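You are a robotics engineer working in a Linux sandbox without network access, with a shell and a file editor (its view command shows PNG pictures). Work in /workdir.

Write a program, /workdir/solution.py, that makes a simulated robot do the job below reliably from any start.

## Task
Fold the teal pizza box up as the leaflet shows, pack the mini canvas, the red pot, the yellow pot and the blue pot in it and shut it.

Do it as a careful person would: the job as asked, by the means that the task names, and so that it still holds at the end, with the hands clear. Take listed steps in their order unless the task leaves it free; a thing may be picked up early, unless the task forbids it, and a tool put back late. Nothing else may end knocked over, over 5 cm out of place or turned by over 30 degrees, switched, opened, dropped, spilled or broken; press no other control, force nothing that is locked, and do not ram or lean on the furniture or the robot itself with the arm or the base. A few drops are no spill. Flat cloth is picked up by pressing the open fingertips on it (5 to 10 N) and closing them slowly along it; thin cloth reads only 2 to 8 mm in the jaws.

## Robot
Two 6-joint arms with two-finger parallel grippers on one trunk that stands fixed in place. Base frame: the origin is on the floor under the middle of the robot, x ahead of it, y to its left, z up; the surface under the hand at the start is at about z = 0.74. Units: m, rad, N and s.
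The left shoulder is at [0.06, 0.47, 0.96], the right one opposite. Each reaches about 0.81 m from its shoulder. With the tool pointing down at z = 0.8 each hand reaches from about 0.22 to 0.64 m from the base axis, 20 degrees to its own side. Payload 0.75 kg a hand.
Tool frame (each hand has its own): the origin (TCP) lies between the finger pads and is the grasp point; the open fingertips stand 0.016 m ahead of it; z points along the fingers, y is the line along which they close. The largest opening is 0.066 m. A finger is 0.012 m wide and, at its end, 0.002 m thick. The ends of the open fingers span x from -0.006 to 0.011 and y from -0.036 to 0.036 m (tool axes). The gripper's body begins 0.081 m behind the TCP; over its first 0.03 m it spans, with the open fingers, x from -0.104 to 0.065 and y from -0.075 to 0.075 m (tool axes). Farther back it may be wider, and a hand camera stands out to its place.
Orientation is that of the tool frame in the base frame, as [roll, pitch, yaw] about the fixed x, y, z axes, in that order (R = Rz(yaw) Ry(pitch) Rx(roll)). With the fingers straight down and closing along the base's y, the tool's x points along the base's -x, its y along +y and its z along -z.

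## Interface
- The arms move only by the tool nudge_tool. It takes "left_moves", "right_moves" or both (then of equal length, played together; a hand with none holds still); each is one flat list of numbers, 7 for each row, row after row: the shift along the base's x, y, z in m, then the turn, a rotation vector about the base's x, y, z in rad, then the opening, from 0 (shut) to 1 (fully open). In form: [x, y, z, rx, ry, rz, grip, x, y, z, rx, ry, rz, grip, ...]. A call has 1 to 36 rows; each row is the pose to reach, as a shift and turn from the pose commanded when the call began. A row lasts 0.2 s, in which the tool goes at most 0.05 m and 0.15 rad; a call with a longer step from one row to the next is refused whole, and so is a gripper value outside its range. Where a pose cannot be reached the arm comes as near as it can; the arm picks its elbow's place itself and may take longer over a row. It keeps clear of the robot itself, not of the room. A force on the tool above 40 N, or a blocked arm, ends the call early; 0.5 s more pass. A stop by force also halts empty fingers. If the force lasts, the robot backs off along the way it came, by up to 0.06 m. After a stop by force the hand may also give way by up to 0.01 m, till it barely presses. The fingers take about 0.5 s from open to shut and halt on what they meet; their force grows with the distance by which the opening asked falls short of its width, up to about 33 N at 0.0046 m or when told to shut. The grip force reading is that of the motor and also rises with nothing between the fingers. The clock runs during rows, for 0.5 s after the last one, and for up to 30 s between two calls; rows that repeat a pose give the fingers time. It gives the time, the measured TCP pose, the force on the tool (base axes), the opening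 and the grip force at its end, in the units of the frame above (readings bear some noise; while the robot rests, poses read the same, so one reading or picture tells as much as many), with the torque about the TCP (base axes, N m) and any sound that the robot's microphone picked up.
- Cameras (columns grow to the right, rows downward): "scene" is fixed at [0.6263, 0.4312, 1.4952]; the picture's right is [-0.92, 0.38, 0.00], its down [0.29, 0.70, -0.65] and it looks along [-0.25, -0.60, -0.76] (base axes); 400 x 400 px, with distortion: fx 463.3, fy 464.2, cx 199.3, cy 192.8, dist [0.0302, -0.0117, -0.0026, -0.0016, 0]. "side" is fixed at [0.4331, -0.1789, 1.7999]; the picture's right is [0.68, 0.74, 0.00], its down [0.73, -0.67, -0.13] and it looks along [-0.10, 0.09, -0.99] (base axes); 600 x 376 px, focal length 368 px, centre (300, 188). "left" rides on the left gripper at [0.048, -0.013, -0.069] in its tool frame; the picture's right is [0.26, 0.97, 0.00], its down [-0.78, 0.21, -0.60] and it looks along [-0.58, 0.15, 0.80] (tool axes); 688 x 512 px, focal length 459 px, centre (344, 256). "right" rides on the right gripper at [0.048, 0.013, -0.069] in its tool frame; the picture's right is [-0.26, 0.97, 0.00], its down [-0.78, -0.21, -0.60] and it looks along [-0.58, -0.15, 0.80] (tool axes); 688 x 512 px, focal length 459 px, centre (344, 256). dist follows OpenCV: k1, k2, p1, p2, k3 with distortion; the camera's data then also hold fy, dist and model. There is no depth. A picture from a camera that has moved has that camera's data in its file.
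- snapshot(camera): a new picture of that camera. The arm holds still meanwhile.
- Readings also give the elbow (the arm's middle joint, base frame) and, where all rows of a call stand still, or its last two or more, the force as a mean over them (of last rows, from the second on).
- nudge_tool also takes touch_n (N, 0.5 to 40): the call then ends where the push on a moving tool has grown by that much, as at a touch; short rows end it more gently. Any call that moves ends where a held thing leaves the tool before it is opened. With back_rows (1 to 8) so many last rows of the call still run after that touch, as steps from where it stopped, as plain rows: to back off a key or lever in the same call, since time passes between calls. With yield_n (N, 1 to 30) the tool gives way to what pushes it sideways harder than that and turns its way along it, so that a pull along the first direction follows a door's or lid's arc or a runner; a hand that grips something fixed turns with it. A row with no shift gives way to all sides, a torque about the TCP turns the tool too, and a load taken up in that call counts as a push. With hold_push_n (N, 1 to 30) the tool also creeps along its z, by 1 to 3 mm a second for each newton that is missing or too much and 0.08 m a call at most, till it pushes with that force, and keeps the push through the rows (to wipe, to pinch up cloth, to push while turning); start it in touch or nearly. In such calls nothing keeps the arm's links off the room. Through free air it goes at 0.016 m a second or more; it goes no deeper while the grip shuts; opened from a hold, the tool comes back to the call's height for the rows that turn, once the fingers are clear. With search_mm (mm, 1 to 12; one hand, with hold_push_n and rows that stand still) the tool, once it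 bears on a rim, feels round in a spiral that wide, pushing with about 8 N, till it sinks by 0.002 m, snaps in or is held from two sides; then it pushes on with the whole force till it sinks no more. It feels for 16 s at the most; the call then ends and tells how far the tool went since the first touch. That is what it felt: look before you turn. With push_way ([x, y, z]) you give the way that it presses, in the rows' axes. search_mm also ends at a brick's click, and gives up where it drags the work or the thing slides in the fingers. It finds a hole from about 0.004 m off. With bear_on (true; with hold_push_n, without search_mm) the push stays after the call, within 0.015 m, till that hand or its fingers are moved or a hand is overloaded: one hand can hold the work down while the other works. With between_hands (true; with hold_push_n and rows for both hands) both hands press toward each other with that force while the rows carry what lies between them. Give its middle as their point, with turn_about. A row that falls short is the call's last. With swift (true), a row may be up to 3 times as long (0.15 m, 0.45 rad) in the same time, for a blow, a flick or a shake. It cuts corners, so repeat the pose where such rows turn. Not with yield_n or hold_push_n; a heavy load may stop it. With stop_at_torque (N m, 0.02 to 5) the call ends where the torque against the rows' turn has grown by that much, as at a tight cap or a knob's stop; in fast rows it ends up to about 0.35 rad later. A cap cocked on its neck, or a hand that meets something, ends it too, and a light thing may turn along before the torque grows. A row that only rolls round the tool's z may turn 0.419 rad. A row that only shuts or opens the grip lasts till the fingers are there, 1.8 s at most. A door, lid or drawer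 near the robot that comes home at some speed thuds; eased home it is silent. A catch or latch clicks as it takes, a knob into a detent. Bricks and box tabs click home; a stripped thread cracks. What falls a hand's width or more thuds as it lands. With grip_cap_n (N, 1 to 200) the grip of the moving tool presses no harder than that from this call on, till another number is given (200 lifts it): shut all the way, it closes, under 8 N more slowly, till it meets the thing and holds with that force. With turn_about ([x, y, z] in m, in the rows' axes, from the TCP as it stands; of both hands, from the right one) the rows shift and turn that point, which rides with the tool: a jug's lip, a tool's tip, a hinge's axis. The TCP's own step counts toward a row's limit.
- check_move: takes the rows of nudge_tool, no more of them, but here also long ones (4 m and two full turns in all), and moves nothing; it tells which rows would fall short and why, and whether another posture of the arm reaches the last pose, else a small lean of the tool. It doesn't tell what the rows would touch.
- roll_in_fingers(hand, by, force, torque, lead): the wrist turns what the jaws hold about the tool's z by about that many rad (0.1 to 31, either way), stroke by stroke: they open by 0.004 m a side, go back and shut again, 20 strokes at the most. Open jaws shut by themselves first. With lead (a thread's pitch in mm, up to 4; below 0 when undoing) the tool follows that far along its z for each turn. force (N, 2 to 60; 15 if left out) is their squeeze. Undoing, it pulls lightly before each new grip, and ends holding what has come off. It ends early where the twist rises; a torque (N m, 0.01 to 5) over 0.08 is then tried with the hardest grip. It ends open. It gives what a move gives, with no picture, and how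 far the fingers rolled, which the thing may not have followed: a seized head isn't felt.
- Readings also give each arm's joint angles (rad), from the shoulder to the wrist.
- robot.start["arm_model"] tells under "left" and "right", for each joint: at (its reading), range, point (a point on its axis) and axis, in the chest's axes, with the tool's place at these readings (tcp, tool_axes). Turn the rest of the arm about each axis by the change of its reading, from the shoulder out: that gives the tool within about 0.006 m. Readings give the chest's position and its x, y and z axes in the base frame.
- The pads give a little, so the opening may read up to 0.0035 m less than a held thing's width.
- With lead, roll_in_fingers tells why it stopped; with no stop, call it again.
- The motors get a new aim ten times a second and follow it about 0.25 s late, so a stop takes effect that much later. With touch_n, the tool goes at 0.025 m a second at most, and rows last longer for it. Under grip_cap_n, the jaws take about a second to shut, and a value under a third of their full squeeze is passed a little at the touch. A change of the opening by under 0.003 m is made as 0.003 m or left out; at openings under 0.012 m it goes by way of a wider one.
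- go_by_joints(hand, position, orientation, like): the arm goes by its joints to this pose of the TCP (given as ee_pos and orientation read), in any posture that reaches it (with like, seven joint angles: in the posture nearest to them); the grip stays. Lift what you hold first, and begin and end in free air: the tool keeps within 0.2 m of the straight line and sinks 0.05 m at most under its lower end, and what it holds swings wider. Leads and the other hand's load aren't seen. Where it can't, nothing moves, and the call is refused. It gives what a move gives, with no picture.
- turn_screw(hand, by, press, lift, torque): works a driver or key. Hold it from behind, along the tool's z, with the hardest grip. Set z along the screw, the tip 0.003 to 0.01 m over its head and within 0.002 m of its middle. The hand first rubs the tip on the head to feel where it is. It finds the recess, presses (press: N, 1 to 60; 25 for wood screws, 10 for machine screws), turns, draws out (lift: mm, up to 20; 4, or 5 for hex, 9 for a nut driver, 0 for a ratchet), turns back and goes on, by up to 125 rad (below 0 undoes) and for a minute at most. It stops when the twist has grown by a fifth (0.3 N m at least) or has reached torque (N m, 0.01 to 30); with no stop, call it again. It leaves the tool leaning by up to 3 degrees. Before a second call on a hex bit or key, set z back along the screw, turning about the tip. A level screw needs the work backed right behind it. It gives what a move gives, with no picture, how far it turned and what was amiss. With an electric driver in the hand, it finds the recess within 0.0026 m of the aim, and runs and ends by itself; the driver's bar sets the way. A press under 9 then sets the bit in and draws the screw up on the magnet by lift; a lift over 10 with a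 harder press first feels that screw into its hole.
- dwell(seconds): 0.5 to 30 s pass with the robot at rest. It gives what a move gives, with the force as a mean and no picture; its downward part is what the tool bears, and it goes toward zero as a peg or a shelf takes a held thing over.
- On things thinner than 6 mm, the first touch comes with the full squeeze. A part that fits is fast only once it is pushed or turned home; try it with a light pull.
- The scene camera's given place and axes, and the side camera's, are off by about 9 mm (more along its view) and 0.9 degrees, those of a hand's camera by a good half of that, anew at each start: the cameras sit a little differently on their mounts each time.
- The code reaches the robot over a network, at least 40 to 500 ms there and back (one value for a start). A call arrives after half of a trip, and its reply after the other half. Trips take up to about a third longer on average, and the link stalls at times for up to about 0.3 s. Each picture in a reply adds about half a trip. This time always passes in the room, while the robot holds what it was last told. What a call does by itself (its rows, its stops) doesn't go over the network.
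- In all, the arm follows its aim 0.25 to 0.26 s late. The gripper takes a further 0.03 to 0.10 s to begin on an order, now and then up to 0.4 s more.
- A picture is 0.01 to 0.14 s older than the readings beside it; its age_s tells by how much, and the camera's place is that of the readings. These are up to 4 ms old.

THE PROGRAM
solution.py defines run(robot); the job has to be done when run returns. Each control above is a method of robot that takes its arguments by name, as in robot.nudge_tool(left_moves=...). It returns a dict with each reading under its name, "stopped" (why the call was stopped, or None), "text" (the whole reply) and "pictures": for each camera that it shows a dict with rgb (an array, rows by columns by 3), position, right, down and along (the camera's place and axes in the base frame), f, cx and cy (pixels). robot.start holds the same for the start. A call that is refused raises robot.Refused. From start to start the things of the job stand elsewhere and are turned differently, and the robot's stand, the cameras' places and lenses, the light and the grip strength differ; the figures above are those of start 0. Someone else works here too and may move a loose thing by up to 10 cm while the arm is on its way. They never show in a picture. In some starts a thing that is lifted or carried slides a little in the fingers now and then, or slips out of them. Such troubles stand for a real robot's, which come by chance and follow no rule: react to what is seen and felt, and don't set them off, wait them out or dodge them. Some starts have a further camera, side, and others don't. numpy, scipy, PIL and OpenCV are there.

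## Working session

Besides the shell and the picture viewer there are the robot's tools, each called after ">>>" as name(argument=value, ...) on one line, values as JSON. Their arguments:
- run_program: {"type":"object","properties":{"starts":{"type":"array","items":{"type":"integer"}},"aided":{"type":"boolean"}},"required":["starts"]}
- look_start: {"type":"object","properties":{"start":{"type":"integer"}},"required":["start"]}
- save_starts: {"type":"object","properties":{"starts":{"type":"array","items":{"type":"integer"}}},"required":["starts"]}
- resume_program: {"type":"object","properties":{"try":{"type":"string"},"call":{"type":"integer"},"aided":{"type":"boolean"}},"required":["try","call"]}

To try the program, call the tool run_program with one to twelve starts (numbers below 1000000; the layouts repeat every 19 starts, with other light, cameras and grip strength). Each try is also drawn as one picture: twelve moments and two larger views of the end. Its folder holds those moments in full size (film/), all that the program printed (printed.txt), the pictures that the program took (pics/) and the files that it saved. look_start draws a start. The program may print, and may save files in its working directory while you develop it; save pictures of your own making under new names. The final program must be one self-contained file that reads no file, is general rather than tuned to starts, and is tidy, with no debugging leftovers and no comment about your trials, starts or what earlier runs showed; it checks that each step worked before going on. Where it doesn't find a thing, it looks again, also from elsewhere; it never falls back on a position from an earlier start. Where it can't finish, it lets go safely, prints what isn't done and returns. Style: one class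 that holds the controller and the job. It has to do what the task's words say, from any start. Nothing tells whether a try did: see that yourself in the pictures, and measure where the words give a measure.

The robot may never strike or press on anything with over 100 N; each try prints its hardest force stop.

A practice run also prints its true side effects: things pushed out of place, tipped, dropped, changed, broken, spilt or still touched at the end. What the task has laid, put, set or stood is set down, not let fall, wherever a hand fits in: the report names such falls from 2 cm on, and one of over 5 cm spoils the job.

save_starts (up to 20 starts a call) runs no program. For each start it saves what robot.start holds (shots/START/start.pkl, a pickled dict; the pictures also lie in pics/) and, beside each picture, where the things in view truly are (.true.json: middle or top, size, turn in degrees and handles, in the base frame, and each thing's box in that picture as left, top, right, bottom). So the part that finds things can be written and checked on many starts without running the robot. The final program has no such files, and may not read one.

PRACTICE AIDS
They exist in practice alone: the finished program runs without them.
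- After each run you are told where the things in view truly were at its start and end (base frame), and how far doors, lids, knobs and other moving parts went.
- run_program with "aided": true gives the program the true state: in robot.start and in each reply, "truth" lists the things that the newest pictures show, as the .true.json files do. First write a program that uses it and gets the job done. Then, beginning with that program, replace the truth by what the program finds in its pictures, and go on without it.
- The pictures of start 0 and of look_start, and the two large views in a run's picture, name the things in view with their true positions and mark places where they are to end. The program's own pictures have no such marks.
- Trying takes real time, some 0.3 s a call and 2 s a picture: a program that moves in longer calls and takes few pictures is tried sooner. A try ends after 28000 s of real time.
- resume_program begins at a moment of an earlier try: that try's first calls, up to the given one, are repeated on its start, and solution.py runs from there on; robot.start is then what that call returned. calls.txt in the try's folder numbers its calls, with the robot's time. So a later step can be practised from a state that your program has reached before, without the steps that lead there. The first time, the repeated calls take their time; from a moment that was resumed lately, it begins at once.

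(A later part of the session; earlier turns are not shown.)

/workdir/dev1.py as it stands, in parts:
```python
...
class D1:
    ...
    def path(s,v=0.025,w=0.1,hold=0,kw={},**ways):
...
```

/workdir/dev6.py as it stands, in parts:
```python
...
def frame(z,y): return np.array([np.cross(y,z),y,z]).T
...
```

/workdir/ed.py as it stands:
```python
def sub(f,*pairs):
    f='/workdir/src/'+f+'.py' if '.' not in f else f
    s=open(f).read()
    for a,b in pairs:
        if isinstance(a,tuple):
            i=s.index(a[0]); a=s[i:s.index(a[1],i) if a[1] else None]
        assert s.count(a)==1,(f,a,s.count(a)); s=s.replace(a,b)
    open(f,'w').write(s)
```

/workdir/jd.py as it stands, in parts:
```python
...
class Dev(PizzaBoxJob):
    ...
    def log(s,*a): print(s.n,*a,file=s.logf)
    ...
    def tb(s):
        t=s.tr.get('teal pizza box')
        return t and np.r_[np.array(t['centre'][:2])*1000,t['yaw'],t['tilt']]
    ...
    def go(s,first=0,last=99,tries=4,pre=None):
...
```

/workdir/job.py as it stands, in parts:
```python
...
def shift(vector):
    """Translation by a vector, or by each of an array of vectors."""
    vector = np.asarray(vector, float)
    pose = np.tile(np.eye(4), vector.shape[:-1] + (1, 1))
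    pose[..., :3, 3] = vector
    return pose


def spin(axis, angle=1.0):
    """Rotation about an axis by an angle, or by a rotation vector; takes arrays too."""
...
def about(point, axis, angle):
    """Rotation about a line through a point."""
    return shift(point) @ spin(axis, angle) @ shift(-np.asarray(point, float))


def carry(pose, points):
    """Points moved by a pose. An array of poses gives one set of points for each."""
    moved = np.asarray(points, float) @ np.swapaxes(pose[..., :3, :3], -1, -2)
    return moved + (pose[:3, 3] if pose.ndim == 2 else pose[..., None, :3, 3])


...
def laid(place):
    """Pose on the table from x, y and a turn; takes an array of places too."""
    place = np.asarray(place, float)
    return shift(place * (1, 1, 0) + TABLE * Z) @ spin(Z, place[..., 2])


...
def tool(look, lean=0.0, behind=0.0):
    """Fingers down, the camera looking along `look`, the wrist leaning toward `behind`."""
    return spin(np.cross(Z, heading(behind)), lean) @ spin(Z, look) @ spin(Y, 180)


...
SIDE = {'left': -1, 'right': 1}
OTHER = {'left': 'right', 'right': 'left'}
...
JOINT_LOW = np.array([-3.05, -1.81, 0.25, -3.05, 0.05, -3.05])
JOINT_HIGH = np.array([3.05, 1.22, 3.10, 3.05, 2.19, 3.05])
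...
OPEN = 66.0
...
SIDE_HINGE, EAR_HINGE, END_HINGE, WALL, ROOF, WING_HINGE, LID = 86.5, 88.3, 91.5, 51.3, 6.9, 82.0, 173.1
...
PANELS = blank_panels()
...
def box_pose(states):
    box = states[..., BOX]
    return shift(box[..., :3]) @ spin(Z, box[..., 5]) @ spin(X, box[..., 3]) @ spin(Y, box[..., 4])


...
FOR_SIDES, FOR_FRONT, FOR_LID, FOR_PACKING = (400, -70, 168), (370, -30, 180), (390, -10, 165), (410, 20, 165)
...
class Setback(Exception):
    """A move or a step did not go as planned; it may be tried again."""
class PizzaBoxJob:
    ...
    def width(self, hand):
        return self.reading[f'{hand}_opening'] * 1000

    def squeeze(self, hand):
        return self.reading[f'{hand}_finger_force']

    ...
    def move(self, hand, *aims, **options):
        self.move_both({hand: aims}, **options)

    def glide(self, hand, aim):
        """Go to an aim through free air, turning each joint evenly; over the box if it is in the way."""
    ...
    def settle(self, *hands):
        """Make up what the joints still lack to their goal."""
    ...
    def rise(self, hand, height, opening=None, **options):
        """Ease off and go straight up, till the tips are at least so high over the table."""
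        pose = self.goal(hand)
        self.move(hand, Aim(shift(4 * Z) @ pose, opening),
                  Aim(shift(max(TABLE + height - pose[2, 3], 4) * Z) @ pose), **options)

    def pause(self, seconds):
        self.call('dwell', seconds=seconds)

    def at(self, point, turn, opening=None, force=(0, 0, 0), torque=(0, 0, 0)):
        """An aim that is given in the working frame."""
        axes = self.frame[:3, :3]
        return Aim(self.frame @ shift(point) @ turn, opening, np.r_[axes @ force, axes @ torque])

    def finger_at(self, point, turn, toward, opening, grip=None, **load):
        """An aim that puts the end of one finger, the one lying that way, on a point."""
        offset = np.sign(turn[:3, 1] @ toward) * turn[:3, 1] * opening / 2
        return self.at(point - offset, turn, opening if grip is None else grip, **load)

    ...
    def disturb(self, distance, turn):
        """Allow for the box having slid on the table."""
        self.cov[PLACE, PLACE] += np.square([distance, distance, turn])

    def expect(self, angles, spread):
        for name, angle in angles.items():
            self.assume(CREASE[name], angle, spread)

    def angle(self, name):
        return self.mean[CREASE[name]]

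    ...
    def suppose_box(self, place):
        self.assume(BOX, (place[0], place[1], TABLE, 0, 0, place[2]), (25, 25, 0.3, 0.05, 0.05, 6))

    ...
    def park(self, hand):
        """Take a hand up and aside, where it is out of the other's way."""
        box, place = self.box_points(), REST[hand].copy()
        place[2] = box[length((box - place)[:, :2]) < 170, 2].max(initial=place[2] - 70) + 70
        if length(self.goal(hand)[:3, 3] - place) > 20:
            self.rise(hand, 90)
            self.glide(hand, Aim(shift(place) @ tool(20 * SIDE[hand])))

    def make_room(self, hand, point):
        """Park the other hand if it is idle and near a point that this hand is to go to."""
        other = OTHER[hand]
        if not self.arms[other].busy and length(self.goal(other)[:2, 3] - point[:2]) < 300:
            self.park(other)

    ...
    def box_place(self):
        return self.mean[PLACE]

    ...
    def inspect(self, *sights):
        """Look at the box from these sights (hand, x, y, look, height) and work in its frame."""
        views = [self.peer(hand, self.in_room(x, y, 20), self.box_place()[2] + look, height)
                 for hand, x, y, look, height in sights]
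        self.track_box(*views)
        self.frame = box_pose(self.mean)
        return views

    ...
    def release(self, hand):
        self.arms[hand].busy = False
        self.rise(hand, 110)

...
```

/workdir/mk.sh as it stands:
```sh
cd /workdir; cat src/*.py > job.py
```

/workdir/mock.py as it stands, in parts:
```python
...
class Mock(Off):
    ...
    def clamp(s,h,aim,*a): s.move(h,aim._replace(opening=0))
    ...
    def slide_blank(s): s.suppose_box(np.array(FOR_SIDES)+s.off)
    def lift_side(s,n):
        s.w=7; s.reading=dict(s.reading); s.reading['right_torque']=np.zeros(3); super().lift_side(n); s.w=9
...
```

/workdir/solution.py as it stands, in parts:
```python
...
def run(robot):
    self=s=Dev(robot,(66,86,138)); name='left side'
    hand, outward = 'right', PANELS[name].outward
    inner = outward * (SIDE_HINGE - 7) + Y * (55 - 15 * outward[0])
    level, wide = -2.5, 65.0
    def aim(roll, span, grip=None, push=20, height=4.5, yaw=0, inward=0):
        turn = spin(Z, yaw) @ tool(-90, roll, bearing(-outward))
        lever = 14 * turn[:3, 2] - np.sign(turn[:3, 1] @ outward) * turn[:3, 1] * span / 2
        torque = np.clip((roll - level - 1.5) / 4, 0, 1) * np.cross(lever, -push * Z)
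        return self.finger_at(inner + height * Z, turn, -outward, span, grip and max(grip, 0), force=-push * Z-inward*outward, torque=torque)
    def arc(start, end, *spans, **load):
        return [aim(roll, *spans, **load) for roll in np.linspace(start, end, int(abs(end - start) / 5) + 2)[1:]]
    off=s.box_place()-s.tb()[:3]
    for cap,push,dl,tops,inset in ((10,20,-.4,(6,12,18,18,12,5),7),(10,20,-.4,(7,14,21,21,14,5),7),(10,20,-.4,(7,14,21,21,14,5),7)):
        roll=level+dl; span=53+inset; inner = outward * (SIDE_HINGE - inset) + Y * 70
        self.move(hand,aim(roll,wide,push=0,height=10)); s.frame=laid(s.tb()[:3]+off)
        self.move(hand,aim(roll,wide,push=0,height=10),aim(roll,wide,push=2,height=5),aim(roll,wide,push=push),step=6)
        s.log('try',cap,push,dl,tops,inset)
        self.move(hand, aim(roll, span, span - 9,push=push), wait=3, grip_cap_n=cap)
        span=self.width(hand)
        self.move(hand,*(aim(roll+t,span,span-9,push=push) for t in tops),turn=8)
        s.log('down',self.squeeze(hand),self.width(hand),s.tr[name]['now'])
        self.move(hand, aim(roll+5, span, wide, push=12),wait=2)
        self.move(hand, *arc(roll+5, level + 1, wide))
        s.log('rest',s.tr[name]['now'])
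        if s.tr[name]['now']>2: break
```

```bash
cd /workdir; cat > ls.py <<'EOF'
import sys,re,glob
for f in sorted(glob.glob(sys.argv[1])):
    out=[];prev=-99
    for l in open(f):
        m=re.match(r'(\d+)\s+m lift_side:(\d+) r\[\s*(\S+)\s+(\S+)\s+(\S+)\] e\[\s*(\S+)\s+(\S+)\s+(\S+)\] o(\S+)/(\d+).*\|(.*)',l)
        if not m: continue
        n=int(m[1]); nm='Ls' if int(m[3])<0 else 'Rs'; a=re.search(nm+r'=(\S+)',m[11]); a=a[1] if a else '0'
        if int(m[5])>9 and float(m[9])>65 and n-prev>3: out.append('\n  '+nm)
        prev=n
        out.append(f'{a}({float(m[9]):.0f}/{m[10]})' if int(m[10])>3 else a)
    print(f.split('/')[1],' '.join(out)[:int(sys.argv[2]) if len(sys.argv)>2 else 900])
EOF
python ls.py 'runs/06[56]*/log.txt' 700
```

```text
065_start55 
  Ls 0 0 0 0 0(55/9) 10(55/8) 0 0(56/4) 0(55/9) 14(54/8) 0 0(55/4) 0(55/8) 16(54/9) 2 2(55/5) 2(55/8) 20(54/8) 7 7(54/9) 32(51/7) 10 10 11(48/9) 52(47/9) 19 19(46/11) 21(43/14) 21(43/12) 66(42/12) 30 30(42/8) 47(31/4) 62(20/6) 76(9/4) 83(3/13) 126(4/14) 89(2/13) 65 
  Rs 0 0 0 0 0(58/9) 11(57/8) 0 0(58/9) 14(57/9) 0 0(57/9) 16(56/9) 3 3(56/8) 22(55/8) 7 7(54/8) 32(53/8) 12 12(51/5) 12(51/9) 54(49/9) 23 22 22(44/13) 27(42/13) 70(41/13) 33 33(41/5) 44(34/5) 57(24/5) 67(16/6) 81 124(4/16) 89(2/14) 65
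065_start57 
  Ls 0 0 0 0 0 0(57/9) 10(57/8) 0 0(57/10) 14(56/10) 0 0(57/8) 16(56/8) 2 2(57/10) 21(56/9) 7 7(56/9) 31(52/8) 9 9 10(48/8) 51(47/8) 15 15(47/10) 16(46/15) 60(43/14) 24 24(43/12) 28(41/13) 33(38/16) 95 52 52 52 58 68 80(6/4) 127(3/15) 89(2/13) 67 
  Rs 0 0 0 0 0(59/9) 11(58/8) 0 0(59/10) 14(58/10) 0 0(59/9) 16(58/8) 3 3(58/9) 22(57/8) 7 7(57/10) 34(55/8) 13 13(54/10) 58(50/8) 27 26 27(45/12) 43(34/9) 61 75(10/4) 86(2/15) 125(3/18) 89(2/13) 64
065_start61 
  Ls 0 0 0 0 0 0(59/10) 10(59/9) 0 2(59/9) 14(58/10) 0 0(59/9) 16(58/9) 3 3(59/10) 22(58/9) 8 8(57/9) 33(52/7) 11 11 12(48/9) 53(47/8) 21 20 21(45/14) 24(43/14) 66(42/12) 30 31(42/7) 48(31/5) 62(20/7) 70(14/8) 82(4/6) 126(3/20) 90(2/20) 65 
  Rs 0 0 0 0 0 0 0 0 0 0 0 0 0 0(56/10) 10(56/10) 0 0(55/10) 14(55/9) 0 0(54/6) 16(54/9) 2 2(54/8) 20(54/8) 6 6 6(52/9) 6 6 7(58/11) 35(54/9) 14 14 14(52/9) 51(47/10) 22 19(60/14) 18(50/6) 18(44/14) 21(43/11) 62(42/14) 30 29(56/14) 26(48/9) 27(41/11) 30(39/14) 88 52 51(58/14) 51(49/6) 49(40/7) 44(34/12) 46(32/12) 98 55 55(58/14) 55(49/5) 54(41/6) 50(34/9) 48(30/13) 65 78 126(2/20) 90(2/20) 66
065_start67 
  Ls 0 0 0 0 0(59/9) 10(59/8) 0 0(59/8) 15(59/8) 2 2(59/10) 17(58/9) 4 4(59/9) 22(58/8) 8 8(58/9) 31(52/6) 10 10 12(48/9) 52(48/8) 17 17(47/8) 19(44/14) 19(44/14) 62(43/15) 29 28(42/10) 47(31/7) 62(20/6) 77(8/5) 127(3/15) 89(2/16) 66 
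  Rs 0 0 0 0 0 0 0(55/9) 10(54/9) 0 0(54/9) 0 0 0(58/6) 14(56/8) 0 0(57/8) 15(56/9) 2 2(56/8) 20(55/9) 6 6(55/7) 30(53/8) 12 12(52/8) 53(49/8) 21 21 21(45/12) 34(38/12) 58(23/9) 71(12/6) 86(2/16) 124(4/18) 89(2/15) 65
065_start70 
  Ls 0 0 0 0(59/9) 11(58/8) 0 0(59/9) 15(58/9) 2 2(59/9) 17(58/9) 4 4(58/8) 23(57/10) 8 8(58/9) 33(52/6) 14 14 14(48/9) 57(46/8) 22 22 24(43/12) 25(41/16) 70(40/15) 32 33(42/10) 50(31/5) 64(20/4) 77(9/4) 85(3/16) 126(3/16) 89(2/15) 65 
  Rs 0 0 0 0 0 0 0(54/7) 10(54/9) 0 0(54/5) 0(54/9) 0 0 0(58/4) 0(56/9) 14(56/8) 0 0(55/10) 15(55/8) 0 0(55/9) 0 0 0(55/9) 14(55/8) 2 2(54/9) 2 2 2(56/8) 19(55/9) 6 6(55/10) 30(53/9) 12 12 12(50/8) 52(48/8) 21 20 21(45/13) 32(39/14) 50(29/9) 67(16/4) 81 125(3/17) 89(2/14) 65
065_start71 
066_start76 
  Ls 0 0 0 0 0(59/9) 11(59/10) 0 2(59/9) 15(59/8) 2 2(59/9) 18(58/9) 4 4(59/10) 24(58/9) 8 8(58/9) 32(51/5) 11 11 11(48/10) 53(47/10) 17 17(47/12) 18(45/15) 62(42/14) 26 26(43/12) 28(42/15) 73(39/14) 35 36(40/6) 47(32/5) 58(25/6) 71(14/7) 87(2/25) 127(3/13) 90(2/13) 65 
  Rs 0 0 0 0 0(54/10) 10(54/9) 0 0(55/10) 14(54/9) 0 0(55/7) 15(54/8) 0 0(55/7) 19(54/8) 5 5(53/6) 5(53/10) 5 5 5(58/9) 31(56/8) 12 13(53/10) 57(49/9) 26 26 26(44/16) 41(35/11) 57 71 84(3/15) 124(4/16) 88(2/15) 65
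066_start80 
  Ls 0 0 0 0 0 0 0(56/10) 10(56/9) 0 0(56/10) 14(55/8) 0 0(56/10) 15(55/9) 2 2(56/7) 20(55/9) 6 6(55/9) 31(52/7) 12 12 12(49/9) 53(47/9) 19 19(46/6) 20(45/12) 23(43/14) 24(43/13) 68(41/14) 29 30(42/8) 45(32/8) 60(21/4) 72(11/6) 85(2/18) 127(3/15) 89(2/13) 67 
  Rs 0 0 0 0 0 0 0 0 0 0 0 0 0 0(55/9) 10(55/7) 0 0(56/9) 14(55/8) 0 0(55/9) 16(55/9) 2 2(55/8) 20(55/8) 6 6(54/5) 6(54/9) 6 6 7(57/10) 35(54/10) 14 14 14(51/8) 56(48/9) 24 24(52/12) 19(46/14) 20(44/13) 62(42/13) 30 30(56/12) 26(47/7) 27(41/14) 30(39/13) 89 48 48(57/13) 47(47/5) 47(39/10) 44(33/15) 46(30/13) 98 54 53(60/12) 53(52/10) 53(45/11) 51(39/13) 47(35/13) 46(32/16) 96 54 49 49 
  Rs 49 49 49 49 49 49 49 49 49 49 49 49 49 49 49 
066_start86 
  Ls 0 0 0 0 0(59/8) 11(59/8) 0 0(59/8) 14(59/8) 0 0(59/7) 0 0 0(59/8) 0 0 0(59/8) 11(58/8) 0 0(59/7) 14(58/8) 0 0(59/8) 0 0 0(59/8) 0 0 0(59/8) 11(58/8) 0 0(58/8) 14(58/8) 0 0(58/8) 0 0 0(58/6) 0 0 0(58/8) 10(58/8) 0 0(58/8) 14(57/8) 0 0(58/8) 0 0 0(58/5) 0(57/8) 0 0 0 0 0 0 0(58/8) 11(58/8) 0 0(58/8) 13(57/8) 0 0(58/8) 0 0 0(58/8) 0 0 0(58/8) 11(57/8) 0 0(57/8) 13(57/8) 0 0(57/7) 0 0 0(57/8) 0 0 0(57/8) 11(57/8) 0 0(57/6) 13(56/8) 0 0(57/7) 0 0 0(57/8) 0 0 0(57/6) 10(56/8) 0 0(56/8) 13(56/8) 0 0(56/8) 0 0 0(56/8) 0 0
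066_start89 
  Ls 0 0 0 0(58/10) 11(58/8) 0 0(58/9) 15(57/9) 2 2(58/8) 17(57/8) 4 4(58/9) 23(57/8) 8 8(57/9) 34(52/7) 14 14 15(49/9) 58(46/8) 20 20 20(45/13) 23(43/13) 66(42/13) 31 31(42/7) 47(31/6) 63(20/6) 81(4/4) 126(4/17) 89(2/13) 66 
  Rs 0 0 0 0 0 0 0(56/7) 10(56/8) 0 0(57/5) 0(56/8) 14(56/9) 0 0(57/10) 16(56/9) 2 2(56/9) 20(55/8) 6 6(55/9) 32(53/9) 12 12 12(52/8) 54(49/9) 24 23 23(44/13) 24(43/14) 64(43/13) 31 31(42/9) 48 63(19/4) 77 125(4/17) 89(2/13) 66
066_start90 
  Ls 0 0 0 0 0(57/8) 10(56/8) 0 0(57/8) 14(56/8) 0 0(57/7) 16(56/8) 2 2(57/5) 3(56/7) 21(56/8) 6 6(56/7) 33(54/8) 13 13(54/8) 59(48/8) 23 23 24(44/16) 27(42/14) 70(40/14) 30 30(42/11) 46(31/7) 61(21/6) 74(10/5) 84(3/16) 127(3/16) 89(2/13) 66 
  Rs 0 0 0 0 0 0(58/8) 11(57/8) 0 0(58/9) 14(57/8) 0 0(58/8) 16(57/8) 3 3(58/8) 21(57/7) 6 7(56/8) 32(54/8) 12 12(53/10) 55(50/9) 25 25 26(43/15) 31(40/15) 46(31/12) 63(20/4) 77 85(3/16) 125(3/17) 89(2/13) 65
066_start93 
  Ls 0 0 0 0(60/8) 11(59/8) 0 0(60/8) 15(59/8) 2 2(59/8) 18(59/8) 5 5(59/8) 25(58/8) 8 8(59/8) 37(56/7) 14 14(54/8) 60(48/8) 24 24 26(43/13) 28(41/15) 73(39/14) 34 34(42/5) 44(34/6) 57 67(18/5) 80 127(3/16) 89(2/15) 65 
  Rs 0 0 0 0 0(60/8) 12(60/8) 0 0(60/8) 15(59/8) 0 0(60/8) 17(59/8) 3 3(58/8) 23(57/8) 7 7(57/8) 33(55/7) 13 13(54/8) 57(50/8) 26 26 26(44/15) 35(38/13) 53(27/6) 68 81 125(3/17) 89(2/15) 65
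```

```bash
cd /workdir; python - <<'EOF'
s=open('solution.py').read()
i=s.index("    for cap,push,dl,tops")
s=s[:i]+'''    for cap,push,dl,top,inset,dw in ((10,20,-.4,9,7,12),(10,20,-.4,11,7,12),(10,24,-1.4,12,7,12),(10,24,-2.4,13,7,12),(10,24,-2.4,15,7,1)):
        roll=level+dl; span=53+inset; inner = outward * (SIDE_HINGE - inset) + Y * 70
        self.move(hand,aim(roll,wide,push=0,height=10)); s.frame=laid(s.tb()[:3]+off)
        self.move(hand,aim(roll,wide,push=0,height=10),aim(roll,wide,push=2,height=5),aim(roll,wide,push=push),step=6)
        s.log('try',cap,push,dl,top,inset)
        self.move(hand, aim(roll, span, span - 9,push=push), wait=3, grip_cap_n=cap)
        span=self.width(hand)
        self.move(hand,*(aim(t,span,span-9,push=push) for t in np.linspace(roll,level+top,4)[1:]),turn=8)
        s.log('up',self.squeeze(hand),self.width(hand),s.tr[name]['now'])
        for k in range(3):
            s.pause(dw/3+.2); s.log('  dw',self.squeeze(hand),self.width(hand),s.tr[name]['now'])
        self.move(hand, aim(level+top, span, wide, push=12),wait=2)
        self.move(hand, *arc(level+top, level + 1, wide))
        s.log('rest',s.tr[name]['now'])
        if s.tr[name]['now']>2: break
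'''
open('solution.py','w').write(s)
EOF
```

```text
(no output)
```

>>> resume_program(try="066_start86", call=138, aided=true)

```text
start 86: the program ran to its end; ended at 380 s after 45 calls; force stops 0; side effects: kit box left side is still touched; picture: runs/073_start86/film.png
truly, at the start (base frame, m): teal pizza box middle [0.311, -0.148, 0.741], turned 113.0 degrees; mini canvas middle [0.627, 0.188, 0.749], turned -86.0 degrees; teal pizza box inside top [0.31, -0.149, 0.743], turned 113.0 degrees; red pot middle [0.498, 0.257, 0.75], turned -38.0 degrees; yellow pot middle [0.311, 0.074, 0.75], turned 130.0 degrees; blue pot middle [0.467, 0.076, 0.75], turned -54.0 degrees; teal pizza box front wall middle [0.419, -0.102, 0.741], turned to -0.0 degrees (shut 90.0, open 0.0); teal pizza box right side middle [0.267, -0.045, 0.741], turned to 0.0 degrees (shut 90.0, open 0.0); teal pizza box wall top middle [0.446, -0.091, 0.741], turned to -0.0 degrees (shut 90.0, open 0.0); teal pizza box right front ear middle [0.375, 0.001, 0.741], turned to -0.0 degrees (shut 90.0, open 0.0); teal pizza box left side middle [0.355, -0.251, 0.741], turned to 0.0 degrees (shut 90.0, open 0.0); teal pizza box back wall middle [0.203, -0.194, 0.741], turned to -0.0 degrees (shut 90.0, open 0.0); teal pizza box inner wall middle [0.472, -0.079, 0.741], turned to 0.0 degrees (shut 90.0, open 0.0); teal pizza box left front ear middle [0.463, -0.205, 0.741], turned to -0.0 degrees (shut 90.0, open 0.0); teal pizza box right back ear middle [0.16, -0.091, 0.741], turned to 0.0 degrees (shut 90.0, open 0.0); teal pizza box left back ear middle [0.248, -0.297, 0.741], turned to 0.0 degrees (shut 90.0, open 0.0)
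truly, at the end (base frame, m): teal pizza box middle [0.382, -0.066, 0.741], turned 160.0 degrees; mini canvas middle [0.627, 0.188, 0.749], turned -86.0 degrees; teal pizza box inside top [0.382, -0.068, 0.743], turned 160.0 degrees; red pot middle [0.498, 0.257, 0.75], turned -38.0 degrees; yellow pot middle [0.523, 0.17, 0.75], turned 155.0 degrees; blue pot middle [0.566, 0.114, 0.75], turned -44.0 degrees; teal pizza box left back ear middle [0.448, -0.214, 0.742], turned to 0.2 degrees (shut 90.0, open 0.0); teal pizza box left side middle [0.488, -0.104, 0.741], turned to 0.1 degrees (shut 90.0, open 0.0); teal pizza box back wall middle [0.342, -0.176, 0.741], turned to 0.1 degrees (shut 90.0, open 0.0); teal pizza box left lid wing middle [0.399, -0.319, 0.741], turned to 0.0 degrees (shut 90.0, open 0.0); teal pizza box left front ear middle [0.528, 0.006, 0.742], turned to 0.0 degrees (shut 90.0, open 0.0); teal pizza box lid middle [0.304, -0.281, 0.742], turned to -0.1 degrees (shut 90.0, open 0.0); teal pizza box front wall middle [0.422, 0.044, 0.742], turned to 0.2 degrees (shut 90.0, open 0.0); teal pizza box right back ear middle [0.237, -0.137, 0.742], turned to 0.1 degrees (shut 90.0, open 0.0); teal pizza box wall top middle [0.432, 0.071, 0.742], turned to -0.0 degrees (shut 90.0, open 0.0); teal pizza box right side middle [0.277, -0.028, 0.742], turned to 0.2 degrees (shut 90.0, open 0.0)
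truly, parts that move: teal pizza box front wall turns from 90 (shut) to 0 (open) degrees: -0 at the start, -0 to 0.3 on the way, 0.2 at the end; teal pizza box right side turns from 90 (shut) to 0 (open) degrees: 0 at the start, 0 to 0.2 on the way, 0.2 at the end; teal pizza box wall top turns from 90 (shut) to 0 (open) degrees: -0 at the start, -0 to -0 on the way, -0 at the end; teal pizza box right front ear turns from 90 (shut) to 0 (open) degrees: -0 at the start, -0 to -0 on the way, -0 at the end; teal pizza box left side turns from 90 (shut) to 0 (open) degrees: 0 at the start, 0 to 13.2 on the way, 0.1 at the end; teal pizza box back wall turns from 90 (shut) to 0 (open) degrees: -0 at the start, -0 to 0.1 on the way, 0.1 at the end; teal pizza box inner wall turns from 90 (shut) to 0 (open) degrees: 0 at the start, 0 to 0 on the way, 0 at the end; teal pizza box left front ear turns from 90 (shut) to 0 (open) degrees: -0 at the start, -0 to 0.1 on the way, 0 at the end
```

```bash
cd /workdir; grep -v " m run" runs/073*/log.txt | cut -c1-140
```

```text
140 try 10 20 -0.4 9 7
142 up 8.0 55.0 10.4
143   dw 7.9 54.800000000000004 10.3
144   dw 8.0 54.800000000000004 10.3
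145   dw 8.0 54.800000000000004 10.3
147 rest 0.1
149 try 10 20 -0.4 11 7
151 up 7.5 55.599999999999994 12.4
152   dw 7.8 55.199999999999996 12.4
153   dw 7.7 55.199999999999996 12.4
154   dw 8.4 55.199999999999996 12.3
156 rest 0.1
158 try 10 24 -1.4 12 7
160 up 7.7 54.199999999999996 13.2
161   dw 8.1 54.0 12.9
162   dw 8.5 54.0 12.8
163   dw 8.2 54.0 12.6
165 rest 0.1
167 try 10 24 -2.4 13 7
169 up 0.0 41.6 0.3
170   dw 0.0 41.6 0.3
171   dw 0.0 41.6 0.3
172   dw 0.1 41.6 0.3
174 rest 0.1
176 try 10 24 -2.4 15 7
178 up 0.1 44.2 0.1
179   dw 0.0 44.2 0.1
180   dw 0.1 44.0 0.1
181   dw 0.1 44.0 0.1
183 rest 0.1
```

```bash
cd /workdir; sed -n 1,44p runs/071*/log.txt | grep -E " m |try" | cut -c1-100; grep -n "" runs/070*/log.txt | sed -n 1,40p | cut -c1-110
```

```text
139   m run:19 r[-108   72    5] e[ 4  2 -3] o66.0/0 | 404,-65,163 
140   m run:20 r[-114   71    2] e[-2  1 -1] o66.0/0 | 404,-65,163 
140 try 13 28 0 15 7
141   m run:22 r[-109   71    3] e[1 1 0] o54.8/11 | 404,-65,163 
142   m run:26 r[-109   70    7] e[-2  0  0] o54.6/13 | 404,-65,163 Ls=7
143   m run:26 r[-108   71    8] e[-1  1 -1] o54.4/12 | 404,-65,163 Ls=11
144   m run:26 r[-104   72    8] e[ 2  2 -1] o45.2/0 | 404,-65,163 
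145   m run:26 r[-103   72    8] e[ 3  2 -2] o45.0/0 | 404,-65,163 
146   m run:32 r[-109   72    2] e[ 3  2 -1] o65.6/2 | 399,-64,163 
147   m run:19 r[-108   72    7] e[ 1  2 -2] o65.0/0 | 399,-65,163 
148   m run:20 r[-108   72    2] e[ 1  2 -2] o65.0/0 | 399,-65,163 
148 try 16 32 0.7 15 10
149   m run:22 r[-106   72    2] e[ 2  2 -1] o59.6/17 | 399,-65,163 
150   m run:26 r[-105   72    6] e[ 1  2 -1] o59.2/16 | 399,-65,163 Ls=8
151   m run:26 r[-105   71    8] e[ 1  1 -1] o59.0/15 | 399,-65,163 Ls=12
152   m run:26 r[-102   71    9] e[ 4  1 -1] o52.8/0 | 399,-65,163 
153   m run:26 r[-101   72    9] e[ 5  2 -3] o48.8/0 | 399,-65,163 
154   m run:32 r[-108   72    3] e[ 1  2 -1] o65.6/1 | 397,-65,163 
155   m run:19 r[-108   71    4] e[ 1  1 -4] o65.0/0 | 398,-65,163 
156   m run:20 r[-110   72    2] e[-1  2  0] o64.2/0 | 398,-65,163 
156 try 13 28 -0.8 15 10
157   m run:22 r[-110   72    3] e[-2  2  0] o58.0/10 | 400,-66,163 
158   m run:26 r[-109   73    5] e[-4  3 -1] o57.8/12 | 400,-66,163 Ls=8
159   m run:26 r[-108   72    7] e[-3  2 -1] o57.6/12 | 400,-66,163 Ls=12
160   m run:26 r[-108   73    8] e[-3  3 -1] o57.4/12 | 400,-66,163 Ls=13
161   m run:26 r[-104   73    8] e[ 1  3 -2] o48.2/0 | 400,-66,163 
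162   m run:32 r[-108   74    2] e[ 1  4 -1] o65.0/1 | 395,-65,163 
163   m run:19 r[-111   70    7] e[ 1  0 -2] o64.6/0 | 396,-65,163 
164   m run:20 r[-111   70    3] e[1 0 0] o64.0/0 | 396,-65,163 
1:138 try 10 0 0
2:139   m run:19 r[-108   71    3] e[ 1  1 -1] o59.4/8 | 405,-65,163 
3:139   tq [ 0.05 -0.46  0.11] [-6.9 -8.  13.7]
4:140   m run:24 r[-103   73   11] e[ 5  3 -3] o50.4/0 | 405,-65,163 
5:141   m run:26 r[-109   71    3] e[ 3  1 -1] o65.6/2 | 402,-64,163 
6:141 try 10 3 0
7:142   m run:19 r[-107   71    3] e[ 2  1 -1] o59.6/8 | 403,-65,163 
8:142   tq [-0.08 -0.33  0.14] [-3.9 -3.5 14.4]
9:143   m run:24 r[-96  72  11] e[12  2 -3] o50.2/0 | 402,-61,162 
10:144   m run:26 r[-102   69    2] e[10 -1 -2] o66.0/3 | 399,-59,162 
11:144 try 13 0 0
12:145   m run:19 r[-105   68    3] e[ 5 -2  0] o57.6/10 | 403,-60,162 
13:145   tq [ 0.14 -0.44  0.1 ] [-5.4 -9.  13.4]
14:146   m run:24 r[-103   70   11] e[ 4  0 -2] o49.0/0 | 402,-60,162 
15:147   m run:26 r[-108   70    2] e[ 4  0 -1] o65.6/1 | 398,-60,161 
16:147 try 13 3 0
17:148   m run:19 r[-104   70    3] e[ 5  0 -1] o53.6/8 | 400,-60,161 
18:148   tq [-0.08 -0.21  0.22] [-1.4 -2.8 13.9]
19:149   m run:24 r[-93  70  10] e[12  0 -3] o44.8/0 | 397,-56,160 
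20:150   m run:26 r[-101   68    2] e[11 -2 -2] o65.8/3 | 393,-54,160 
21:150 try 10 0 -1
22:151   m run:19 r[-106   67    3] e[ 4 -3  0] o52.0/4 | 403,-57,160 
23:151   tq [ 0.08 -0.15  0.05] [-5.6 -8.1 13.5]
24:152   m run:24 r[-100   68   10] e[ 5 -2 -2] o41.8/0 | 403,-57,160 
25:153   m run:26 r[-106   69    2] e[ 6 -1 -1] o65.6/2 | 396,-57,160 
26:153 try 13 3 -1
27:154   m run:19 r[-106   69    3] e[ 3 -1  0] o52.4/4 | 402,-58,160 
28:154   tq [ 0.02 -0.09  0.07] [-4.7 -6.2 14. ]
29:155   m run:24 r[-92  70   8] e[12  0 -4] o42.4/0 | 395,-56,160 
30:156   m run:26 r[-101   65    3] e[11 -5  0] o65.6/2 | 387,-55,160 
31:156 try 16 5 -1
32:157   m run:19 r[-103   65    2] e[ 7 -5 -1] o52.2/4 | 394,-57,161 
33:157   tq [-0.13 -0.07 -0.02] [-1.1 -5.2 12.7]
34:158   m run:24 r[-84  65   9] e[20 -5 -3] o41.6/0 | 384,-51,160 
35:159   m run:26 r[-92  62   3] e[19 -8 -1] o66.0/3 | 379,-49,160 
```

```bash
cd /workdir; cat > solution.py <<'EOF'
import os,sys; sys.path.insert(0,'/workdir')
os.environ['OMP_NUM_THREADS']=os.environ['OPENBLAS_NUM_THREADS']='1'
from jd import *
def run(robot):
    self=s=Dev(robot,(66,86,138)); name='left side'
    hand, outward = 'right', PANELS[name].outward
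    level, wide = -2.5, 65.0
    def aim(roll, span, grip=None, push=20, height=4.5, inward=0):
        turn = spin(Z, yaw) @ spin(np.cross(Z, -outward), roll) @ spin(X, pitch) @ tool(-90)
        lever = 14 * turn[:3, 2] - np.sign(turn[:3, 1] @ outward) * turn[:3, 1] * span / 2
        torque = np.clip((roll - level - 1.5) / 4, 0, 1) * np.cross(lever, -push * Z)
        return self.finger_at(inner + height * Z, turn, -outward, span, grip and max(grip, 0), force=-push * Z-inward*outward, torque=torque)
    def arc(start, end, *spans, **load):
        return [aim(roll, *spans, **load) for roll in np.linspace(start, end, int(abs(end - start) / 5) + 2)[1:]]
    off=s.box_place()-s.tb()[:3]; s.log('off',off)
    cap,push,dl,top,inset=11,22,0,18,7
    for pitch,yaw in ((5,5),(-5,-5),(5,-5),(-5,5),(5,0),(-5,0),(0,5),(0,-5)):
        roll=level+dl; span=53+inset; inner = outward * (SIDE_HINGE - inset) + Y * 60
        self.move(hand,aim(roll,wide,push=0,height=12)); s.frame=laid(s.tb()[:3]+off)
        self.move(hand,aim(roll,wide,push=0,height=12)); s.settle(hand)
        self.move(hand,aim(roll,wide,push=2,height=5),aim(roll,wide,push=push),step=6)
        s.log('try',pitch,yaw,np.round(s.reading['right_torque']@s.frame[:3,:3],2))
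        self.move(hand, aim(roll, span, span - 9,push=push), wait=3, grip_cap_n=cap)
        span=self.width(hand)
        for a,b in ((0,9),(9,top)):
            self.move(hand,*(aim(level+t,span,span-9,push=push) for t in np.linspace(a,b,3)[1:]),turn=8)
            s.log('  up',self.squeeze(hand),round(self.width(hand),1),s.tr[name]['now'])
        self.move(hand, aim(level+top, span, wide, push=12),wait=2)
        self.move(hand, *arc(level+top, level + 1, wide))
        s.log('rest',s.tr[name]['now'])
        if s.tr[name]['now']>2: break
EOF
```

```text
(no output)
```

>>> resume_program(try="066_start86", call=138, aided=true)

```text
start 86: the program ran to its end; ended at 381 s after 71 calls; force stops 0; side effects: kit box is still touched; picture: runs/074_start86/film.png
truly, at the start (base frame, m): teal pizza box middle [0.311, -0.148, 0.741], turned 113.0 degrees; mini canvas middle [0.627, 0.188, 0.749], turned -86.0 degrees; teal pizza box inside top [0.31, -0.149, 0.743], turned 113.0 degrees; red pot middle [0.498, 0.257, 0.75], turned -38.0 degrees; yellow pot middle [0.311, 0.074, 0.75], turned 130.0 degrees; blue pot middle [0.467, 0.076, 0.75], turned -54.0 degrees; teal pizza box front wall middle [0.419, -0.102, 0.741], turned to -0.0 degrees (shut 90.0, open 0.0); teal pizza box right side middle [0.267, -0.045, 0.741], turned to 0.0 degrees (shut 90.0, open 0.0); teal pizza box wall top middle [0.446, -0.091, 0.741], turned to -0.0 degrees (shut 90.0, open 0.0); teal pizza box right front ear middle [0.375, 0.001, 0.741], turned to -0.0 degrees (shut 90.0, open 0.0); teal pizza box left side middle [0.355, -0.251, 0.741], turned to 0.0 degrees (shut 90.0, open 0.0); teal pizza box back wall middle [0.203, -0.194, 0.741],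 turned to -0.0 degrees (shut 90.0, open 0.0); teal pizza box inner wall middle [0.472, -0.079, 0.741], turned to 0.0 degrees (shut 90.0, open 0.0); teal pizza box left front ear middle [0.463, -0.205, 0.741], turned to -0.0 degrees (shut 90.0, open 0.0); teal pizza box right back ear middle [0.16, -0.091, 0.741], turned to 0.0 degrees (shut 90.0, open 0.0); teal pizza box left back ear middle [0.248, -0.297, 0.741], turned to 0.0 degrees (shut 90.0, open 0.0)
truly, at the end (base frame, m): teal pizza box middle [0.389, -0.07, 0.741], turned 163.0 degrees; mini canvas middle [0.627, 0.188, 0.749], turned -86.0 degrees; teal pizza box inside top [0.389, -0.072, 0.743], turned 163.0 degrees; red pot middle [0.498, 0.257, 0.75], turned -38.0 degrees; yellow pot middle [0.523, 0.17, 0.75], turned 155.0 degrees; blue pot middle [0.566, 0.114, 0.75], turned -44.0 degrees; teal pizza box left side middle [0.496, -0.103, 0.742], turned to 0.4 degrees (shut 90.0, open 0.0); teal pizza box left back ear middle [0.462, -0.214, 0.742], turned to 0.2 degrees (shut 90.0, open 0.0); teal pizza box back wall middle [0.355, -0.182, 0.741], turned to 0.1 degrees (shut 90.0, open 0.0); teal pizza box left front ear middle [0.53, 0.01, 0.742], turned to 0.0 degrees (shut 90.0, open 0.0); teal pizza box left lid wing middle [0.419, -0.322, 0.741], turned to 0.0 degrees (shut 90.0, open 0.0); teal pizza box lid middle [0.322, -0.289, 0.742], turned to -0.1 degrees (shut 90.0, open 0.0); teal pizza box front wall middle [0.423, 0.042, 0.742], turned to 0.5 degrees (shut 90.0, open 0.0); teal pizza box right side middle [0.282, -0.037, 0.742], turned to 0.2 degrees (shut 90.0, open 0.0); teal pizza box wall top middle [0.432, 0.07, 0.742], turned to -0.0 degrees (shut 90.0, open 0.0); teal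 pizza box right back ear middle [0.248, -0.149, 0.742], turned to 0.1 degrees (shut 90.0, open 0.0)
truly, parts that move: teal pizza box front wall turns from 90 (shut) to 0 (open) degrees: -0 at the start, -0 to 0.6 on the way, 0.5 at the end; teal pizza box right side turns from 90 (shut) to 0 (open) degrees: 0 at the start, 0 to 0.2 on the way, 0.2 at the end; teal pizza box wall top turns from 90 (shut) to 0 (open) degrees: -0 at the start, -0 to -0 on the way, -0 at the end; teal pizza box right front ear turns from 90 (shut) to 0 (open) degrees: -0 at the start, -0 to -0 on the way, -0 at the end; teal pizza box left side turns from 90 (shut) to 0 (open) degrees: 0 at the start, 0 to 10.3 on the way, 0.4 at the end; teal pizza box back wall turns from 90 (shut) to 0 (open) degrees: -0 at the start, -0 to 0.2 on the way, 0.1 at the end; teal pizza box inner wall turns from 90 (shut) to 0 (open) degrees: 0 at the start, 0 to 0 on the way, 0 at the end; teal pizza box left front ear turns from 90 (shut) to 0 (open) degrees: -0 at the start, -0 to 0.1 on the way, 0 at the end
```

```bash
cd /workdir; grep -v " m run" runs/074*/log.txt | cut -c1-140
```

```text
138 off [-0.6401  1.3757  1.1609]
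142 try 5 5 [0.12 0.66 0.  ]
144   up 9.1 56.6 9.3
145   up 0.0 46.4 0.3
147 rest 0.3
150 try -5 -5 [ 0.03 -1.01 -0.17]
152   up 0.1 50.8 0.2
153   up 0.0 50.2 0.2
155 rest 0.2
159 try 5 -5 [0.22 0.25 0.  ]
161   up 0.1 53.2 0.3
162   up 0.0 47.8 0.3
164 rest 0.3
168 try -5 5 [ 0.19 -1.01 -0.15]
170   up 0.1 51.0 0.3
171   up 0.1 50.4 0.3
173 rest 0.3
177 try 5 0 [ 0.22 -0.35  0.1 ]
179   up 8.7 57.2 10.3
180   up 0.0 48.0 0.1
182 rest 0.1
186 try -5 0 [ 0.17 -0.89 -0.21]
188   up 9.5 55.4 10.0
189   up 0.1 46.2 0.1
191 rest 0.2
195 try 0 5 [ 0.02 -0.1  -0.22]
197   up 9.2 57.8 9.9
198   up 0.1 48.4 0.1
200 rest 0.1
204 try 0 -5 [ 0.19 -0.76 -0.24]
206   up 0.2 54.8 0.4
207   up 0.1 50.2 0.4
209 rest 0.4
```

```bash
cd /workdir
python - <<'EOF'
from ed import sub
sub('f_fold',
("""        roll = -1.5
        self.make_room(hand, carry(self.frame, inner))
""","""        roll, risen, slips = -1.5, max(self.angle(name), 0), 0
        self.suspicions = [{name: 25}, {name: 50}]
        self.make_room(hand, carry(self.frame, inner))
"""),
("level, lifts, risen = roll + 0.4, 0, max(self.angle(name), 0)","level, lifts = roll + 0.4, int(np.interp(risen, (3, 12), (0, 5)))"),
("""            else:
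                risen, lifts = max(risen - 2, 0), max(lifts - 1, 0)
""","""            else:
                risen, lifts, slips = max(risen - 2, 0), max(lifts - 1, 0), slips + 1
"""),
("""*arc(roll + 8, level + 1, wide))
        else:
            self.expect({name: risen}, 10)
            raise Setback(f'the {name} does not come up')
""","""*arc(roll + 8, level + 1, wide))
                if slips >= 3 and risen < 3:
                    break
        if span >= 8:
            self.rise(hand, 90)
            return self.expect({name: risen}, 3 + risen / 4)
"""),
("""        self.expect({name: 62}, 8)

""","""        self.expect({name: 62}, 8)
        self.suspicions = []

    def tip_over(self, name):
        \"\"\"Crease a side that stays flat: hold it down and tip the blank up by the other side.\"\"\"
        x = PANELS[name].outward[0]
        holder = 'left' if x > 0 else 'right'
        hand = OTHER[holder]

        def aim(tilt, opening=0, lift=0):
            grip = shift((-x * (SIDE_HINGE + 3), 65 * x, 20 + lift)) @ tool(-90 * x)
            return self.at(np.zeros(3), about(x * SIDE_HINGE * X, x * Y, tilt) @ grip, opening)

        self.park(hand)
        self.hold(holder, x * (SIDE_HINGE + 34), -65 * x, tool(90 * x), 0)
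        self.glide(hand, aim(0, OPEN, 80))
        self.move(hand, aim(0, OPEN))
        self.clamp(hand, aim(0), 'upright side', 3, 25)
        self.arms[hand].unload = aim(0)
        self.move(hand, aim(9), aim(18), aim(26), step=12)
        self.pause(6)
        self.move(hand, aim(14))
        self.release(holder)
        self.move(hand, aim(7), aim(0), aim(0, OPEN), step=12, wait=1)
        self.arms[hand].unload = None
        self.rise(hand, 110)
        self.expect({name: 12}, 5)

"""),
(("        for name in sides:\n            if self.angle(name) < 45:","        self.inspect(('right', 0, 0, -90, 170), ('left', 0, -60, 120, 170))\n        if min(map(self.angle, sides)) < 40"),
"""        for turn, name in enumerate(sides * 2):
            if self.angle(name) < 45:
                x = PANELS[name].outward[0] * 90
                sights = ('right', x, 40, -135, 150), ('right', x, -30, -90, 90)
                self.slide_blank()
                self.inspect(*sights)
                if turn >= 2 and self.angle(name) < 5 and max(map(self.angle, sides)) > 45:
                    self.tip_over(name)
                    self.disturb(4, 2)
                    self.inspect(*sights)
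                self.lift_side(name)
                self.disturb(5, 2)
"""),
("def hold(self, hand, x, y, turn):\n        \"\"\"Keep the box in place under the open fingertips.\"\"\"","def hold(self, hand, x, y, turn, opening=OPEN):\n        \"\"\"Keep the box in place under the fingertips.\"\"\""),
("self.at((x, y, 100), turn, OPEN))","self.at((x, y, 100), turn, opening))"),
)
EOF
sh mk.sh; cat mock.py | head -70
```

```text
from plan import *
class Mock(Off):
    "perfect robot; records reach margins and clearance"
    def __init__(s): super().__init__(); s.rec=[]; s.tag=''
    def call(s,control,**k): s.sounds='click'; return {}
    def joints(s,h): return s.arms[h].joints if hasattr(s.arms[h],'joints') else super().joints(h)
    def anchor(s,h): s.arms[h].adrift=False
    def send(s,rows,**k): pass
    def settle(s,*h): pass
    def command(s,h,q,o,w):
        r=super().command(h,q,o,w); s.rec.append((s.tag,h,q,s.goal(h),s.goal(OTHER[h]),o)); return r
    def clamp(s,h,aim,*a): s.move(h,aim._replace(opening=0))
    def width(s,h): return s.w
    def squeeze(s,h): return 9
    def view(s,*a): pass
    def track_box(s,*a): pass
    def locate(s,*a): pass
    def slide_blank(s): s.suppose_box(np.array(FOR_SIDES)+s.off)
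    def lift_side(s,n):
        s.w=7; s.reading=dict(s.reading); s.reading['right_torque']=np.zeros(3); super().lift_side(n); s.w=9
    def transfer(s,h,n,*a): s.w=THINGS[n].grip; super().transfer(h,n,*a); s.w=9
BODY=np.array([(x,y,z) for x in(-108,61) for y in(-75,75) for z in(-96,-126)]+[(0,0,0),(0,0,-214)])
def go(off=(0,0,0),st=17,verbose=True):
    s=Mock(); s.off=np.array(off); s.w=9; b,I,L=layout(st); s.suppose_box(b)
    s.places={n:shift((p[0],p[1],TABLE+THINGS[n].height))@spin(Z,p[2]) for n,p in I.items()}; out=[]
    for title,step in list(s.steps())[3:]:
        s.tag=title
        try: step()
        except Setback as e: out.append(f'{title}: {e}'); s.let_go()
    if verbose:
        for t in dict.fromkeys(r[0] for r in s.rec):
            for h in SIDE:
                R=[r for r in s.rec if r[0]==t and r[1]==h]
                if not R: continue
                Q=np.array([r[2] for r in R]); m=np.minimum(Q-JOINT_LOW,JOINT_HIGH-Q).min(0); P=carry(np.array([r[3] for r in R]),BODY).reshape(-1,3)
                leaf=((P[:,:2]-(513,-360))@(-.73,.68)+(P[:,2]-740)*.3).min(); beam=np.maximum(P[:,0]-195,P[:,2]-835).min()
                print(f'{t:28s}{h[0]} rows {len(R):4d} margins',m.round(2),f'leaf {leaf:.0f} beam {beam:.0f} xmax {P[:,0].max():.0f} zbody {P.reshape(-1,10,3)[:,:8,2].min()-740:.0f}')
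    return out
if __name__=='__main__': print(go())
```

```bash
cd /workdir; cat > t.py <<'EOF'
from mock import *
for n in ('left side','right side'):
  for off in ((0,0,0),(12,-10,-5),(-12,10,5),(10,-10,5)):
    s=Mock(); s.w=3; s.suppose_box(np.array(FOR_SIDES)+off); s.frame=box_pose(s.mean)
    try: s.tip_over(n)
    except Setback as e: print(n,off,e)
    for h in SIDE:
        Q=np.array([r[2] for r in s.rec if r[1]==h]); print(n,h,np.minimum(Q-JOINT_LOW,JOINT_HIGH-Q).min(0).round(2),end=' ')
    print()
EOF
python t.py
cat > solution.py <<'EOF'
import os,sys; sys.path.insert(0,'/workdir')
os.environ['OMP_NUM_THREADS']=os.environ['OPENBLAS_NUM_THREADS']='1'
from jd import *
cv2.setNumThreads(1)
def run(robot):
    s=Dev(robot,(66,86,138)); s.rise('right',90); s.go(5,5,tries=2)
EOF
```

```text
left side (0, 0, 0) the left hand does not reach [348.   7. 828.]
left side left [2.   0.36 0.88 3.05 0.89 2.32] left side right [1.98 0.29 0.62 3.05 0.45 2.06] 
left side (12, -10, -5) the left hand does not reach [360.   4. 813.]
left side left [2.03 0.32 0.78 3.05 0.87 2.21] left side right [1.98 0.31 0.62 3.05 0.45 2.06] 
left side left [1.97 0.07 0.16 2.72 0.3  2.29] left side right [1.98 0.26 0.61 3.05 0.45 2.06] 
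left side (10, -10, 5) the left hand does not reach [348.  -7. 821.]
left side left [1.99 0.3  0.76 3.05 0.86 2.42] left side right [1.98 0.23 0.61 3.05 0.45 2.06] 
right side left [1.96 0.4  1.01 3.05 0.92 2.36] right side right [1.95 0.39 0.59 2.51 0.41 1.96] 
right side left [1.99 0.37 0.94 3.05 0.92 2.24] right side right [1.95 0.41 0.59 2.51 0.41 1.96] 
right side left [1.92 0.42 1.06 3.05 0.92 2.48] right side right [1.95 0.37 0.59 2.52 0.41 1.96] 
right side left [1.94 0.34 0.88 3.05 0.9  2.46] right side right [1.95 0.35 0.59 2.53 0.41 1.96] 
```

```bash
cd /workdir; python - <<'EOF'
from ed import sub
sub('f_fold',("shift((-x * (SIDE_HINGE + 3), 65 * x, 20 + lift)) @ tool(-90 * x)","shift((-x * (SIDE_HINGE + 3), 55 * x, 22 + lift)) @ tool(-90 * x, 25, 90 * x)"))
EOF
sh mk.sh; python t.py
```

```text
left side left [2.11 0.29 0.66 2.43 0.61 1.81] left side right [1.98 0.29 0.62 3.05 0.45 2.06] 
left side left [2.15 0.13 0.33 2.45 0.56 1.73] left side right [1.98 0.31 0.62 3.05 0.45 2.06] 
left side left [2.08 0.41 0.88 2.41 0.52 1.91] left side right [1.98 0.26 0.61 3.05 0.45 2.06] 
left side left [2.09 0.28 0.63 2.42 0.59 1.96] left side right [1.98 0.23 0.61 3.05 0.45 2.06] 
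right side left [1.96 0.4  1.01 3.05 0.92 2.36] right side right [1.95 0.53 0.59 2.5  0.18 1.83] 
right side left [1.99 0.37 0.94 3.05 0.92 2.24] right side right [1.95 0.55 0.59 2.5  0.2  1.87] 
right side left [1.92 0.42 1.06 3.05 0.92 2.48] right side right [1.95 0.5  0.59 2.5  0.18 1.78] 
right side left [1.94 0.34 0.88 3.05 0.9  2.46] right side right [1.95 0.48 0.59 2.51 0.18 1.74] 
```

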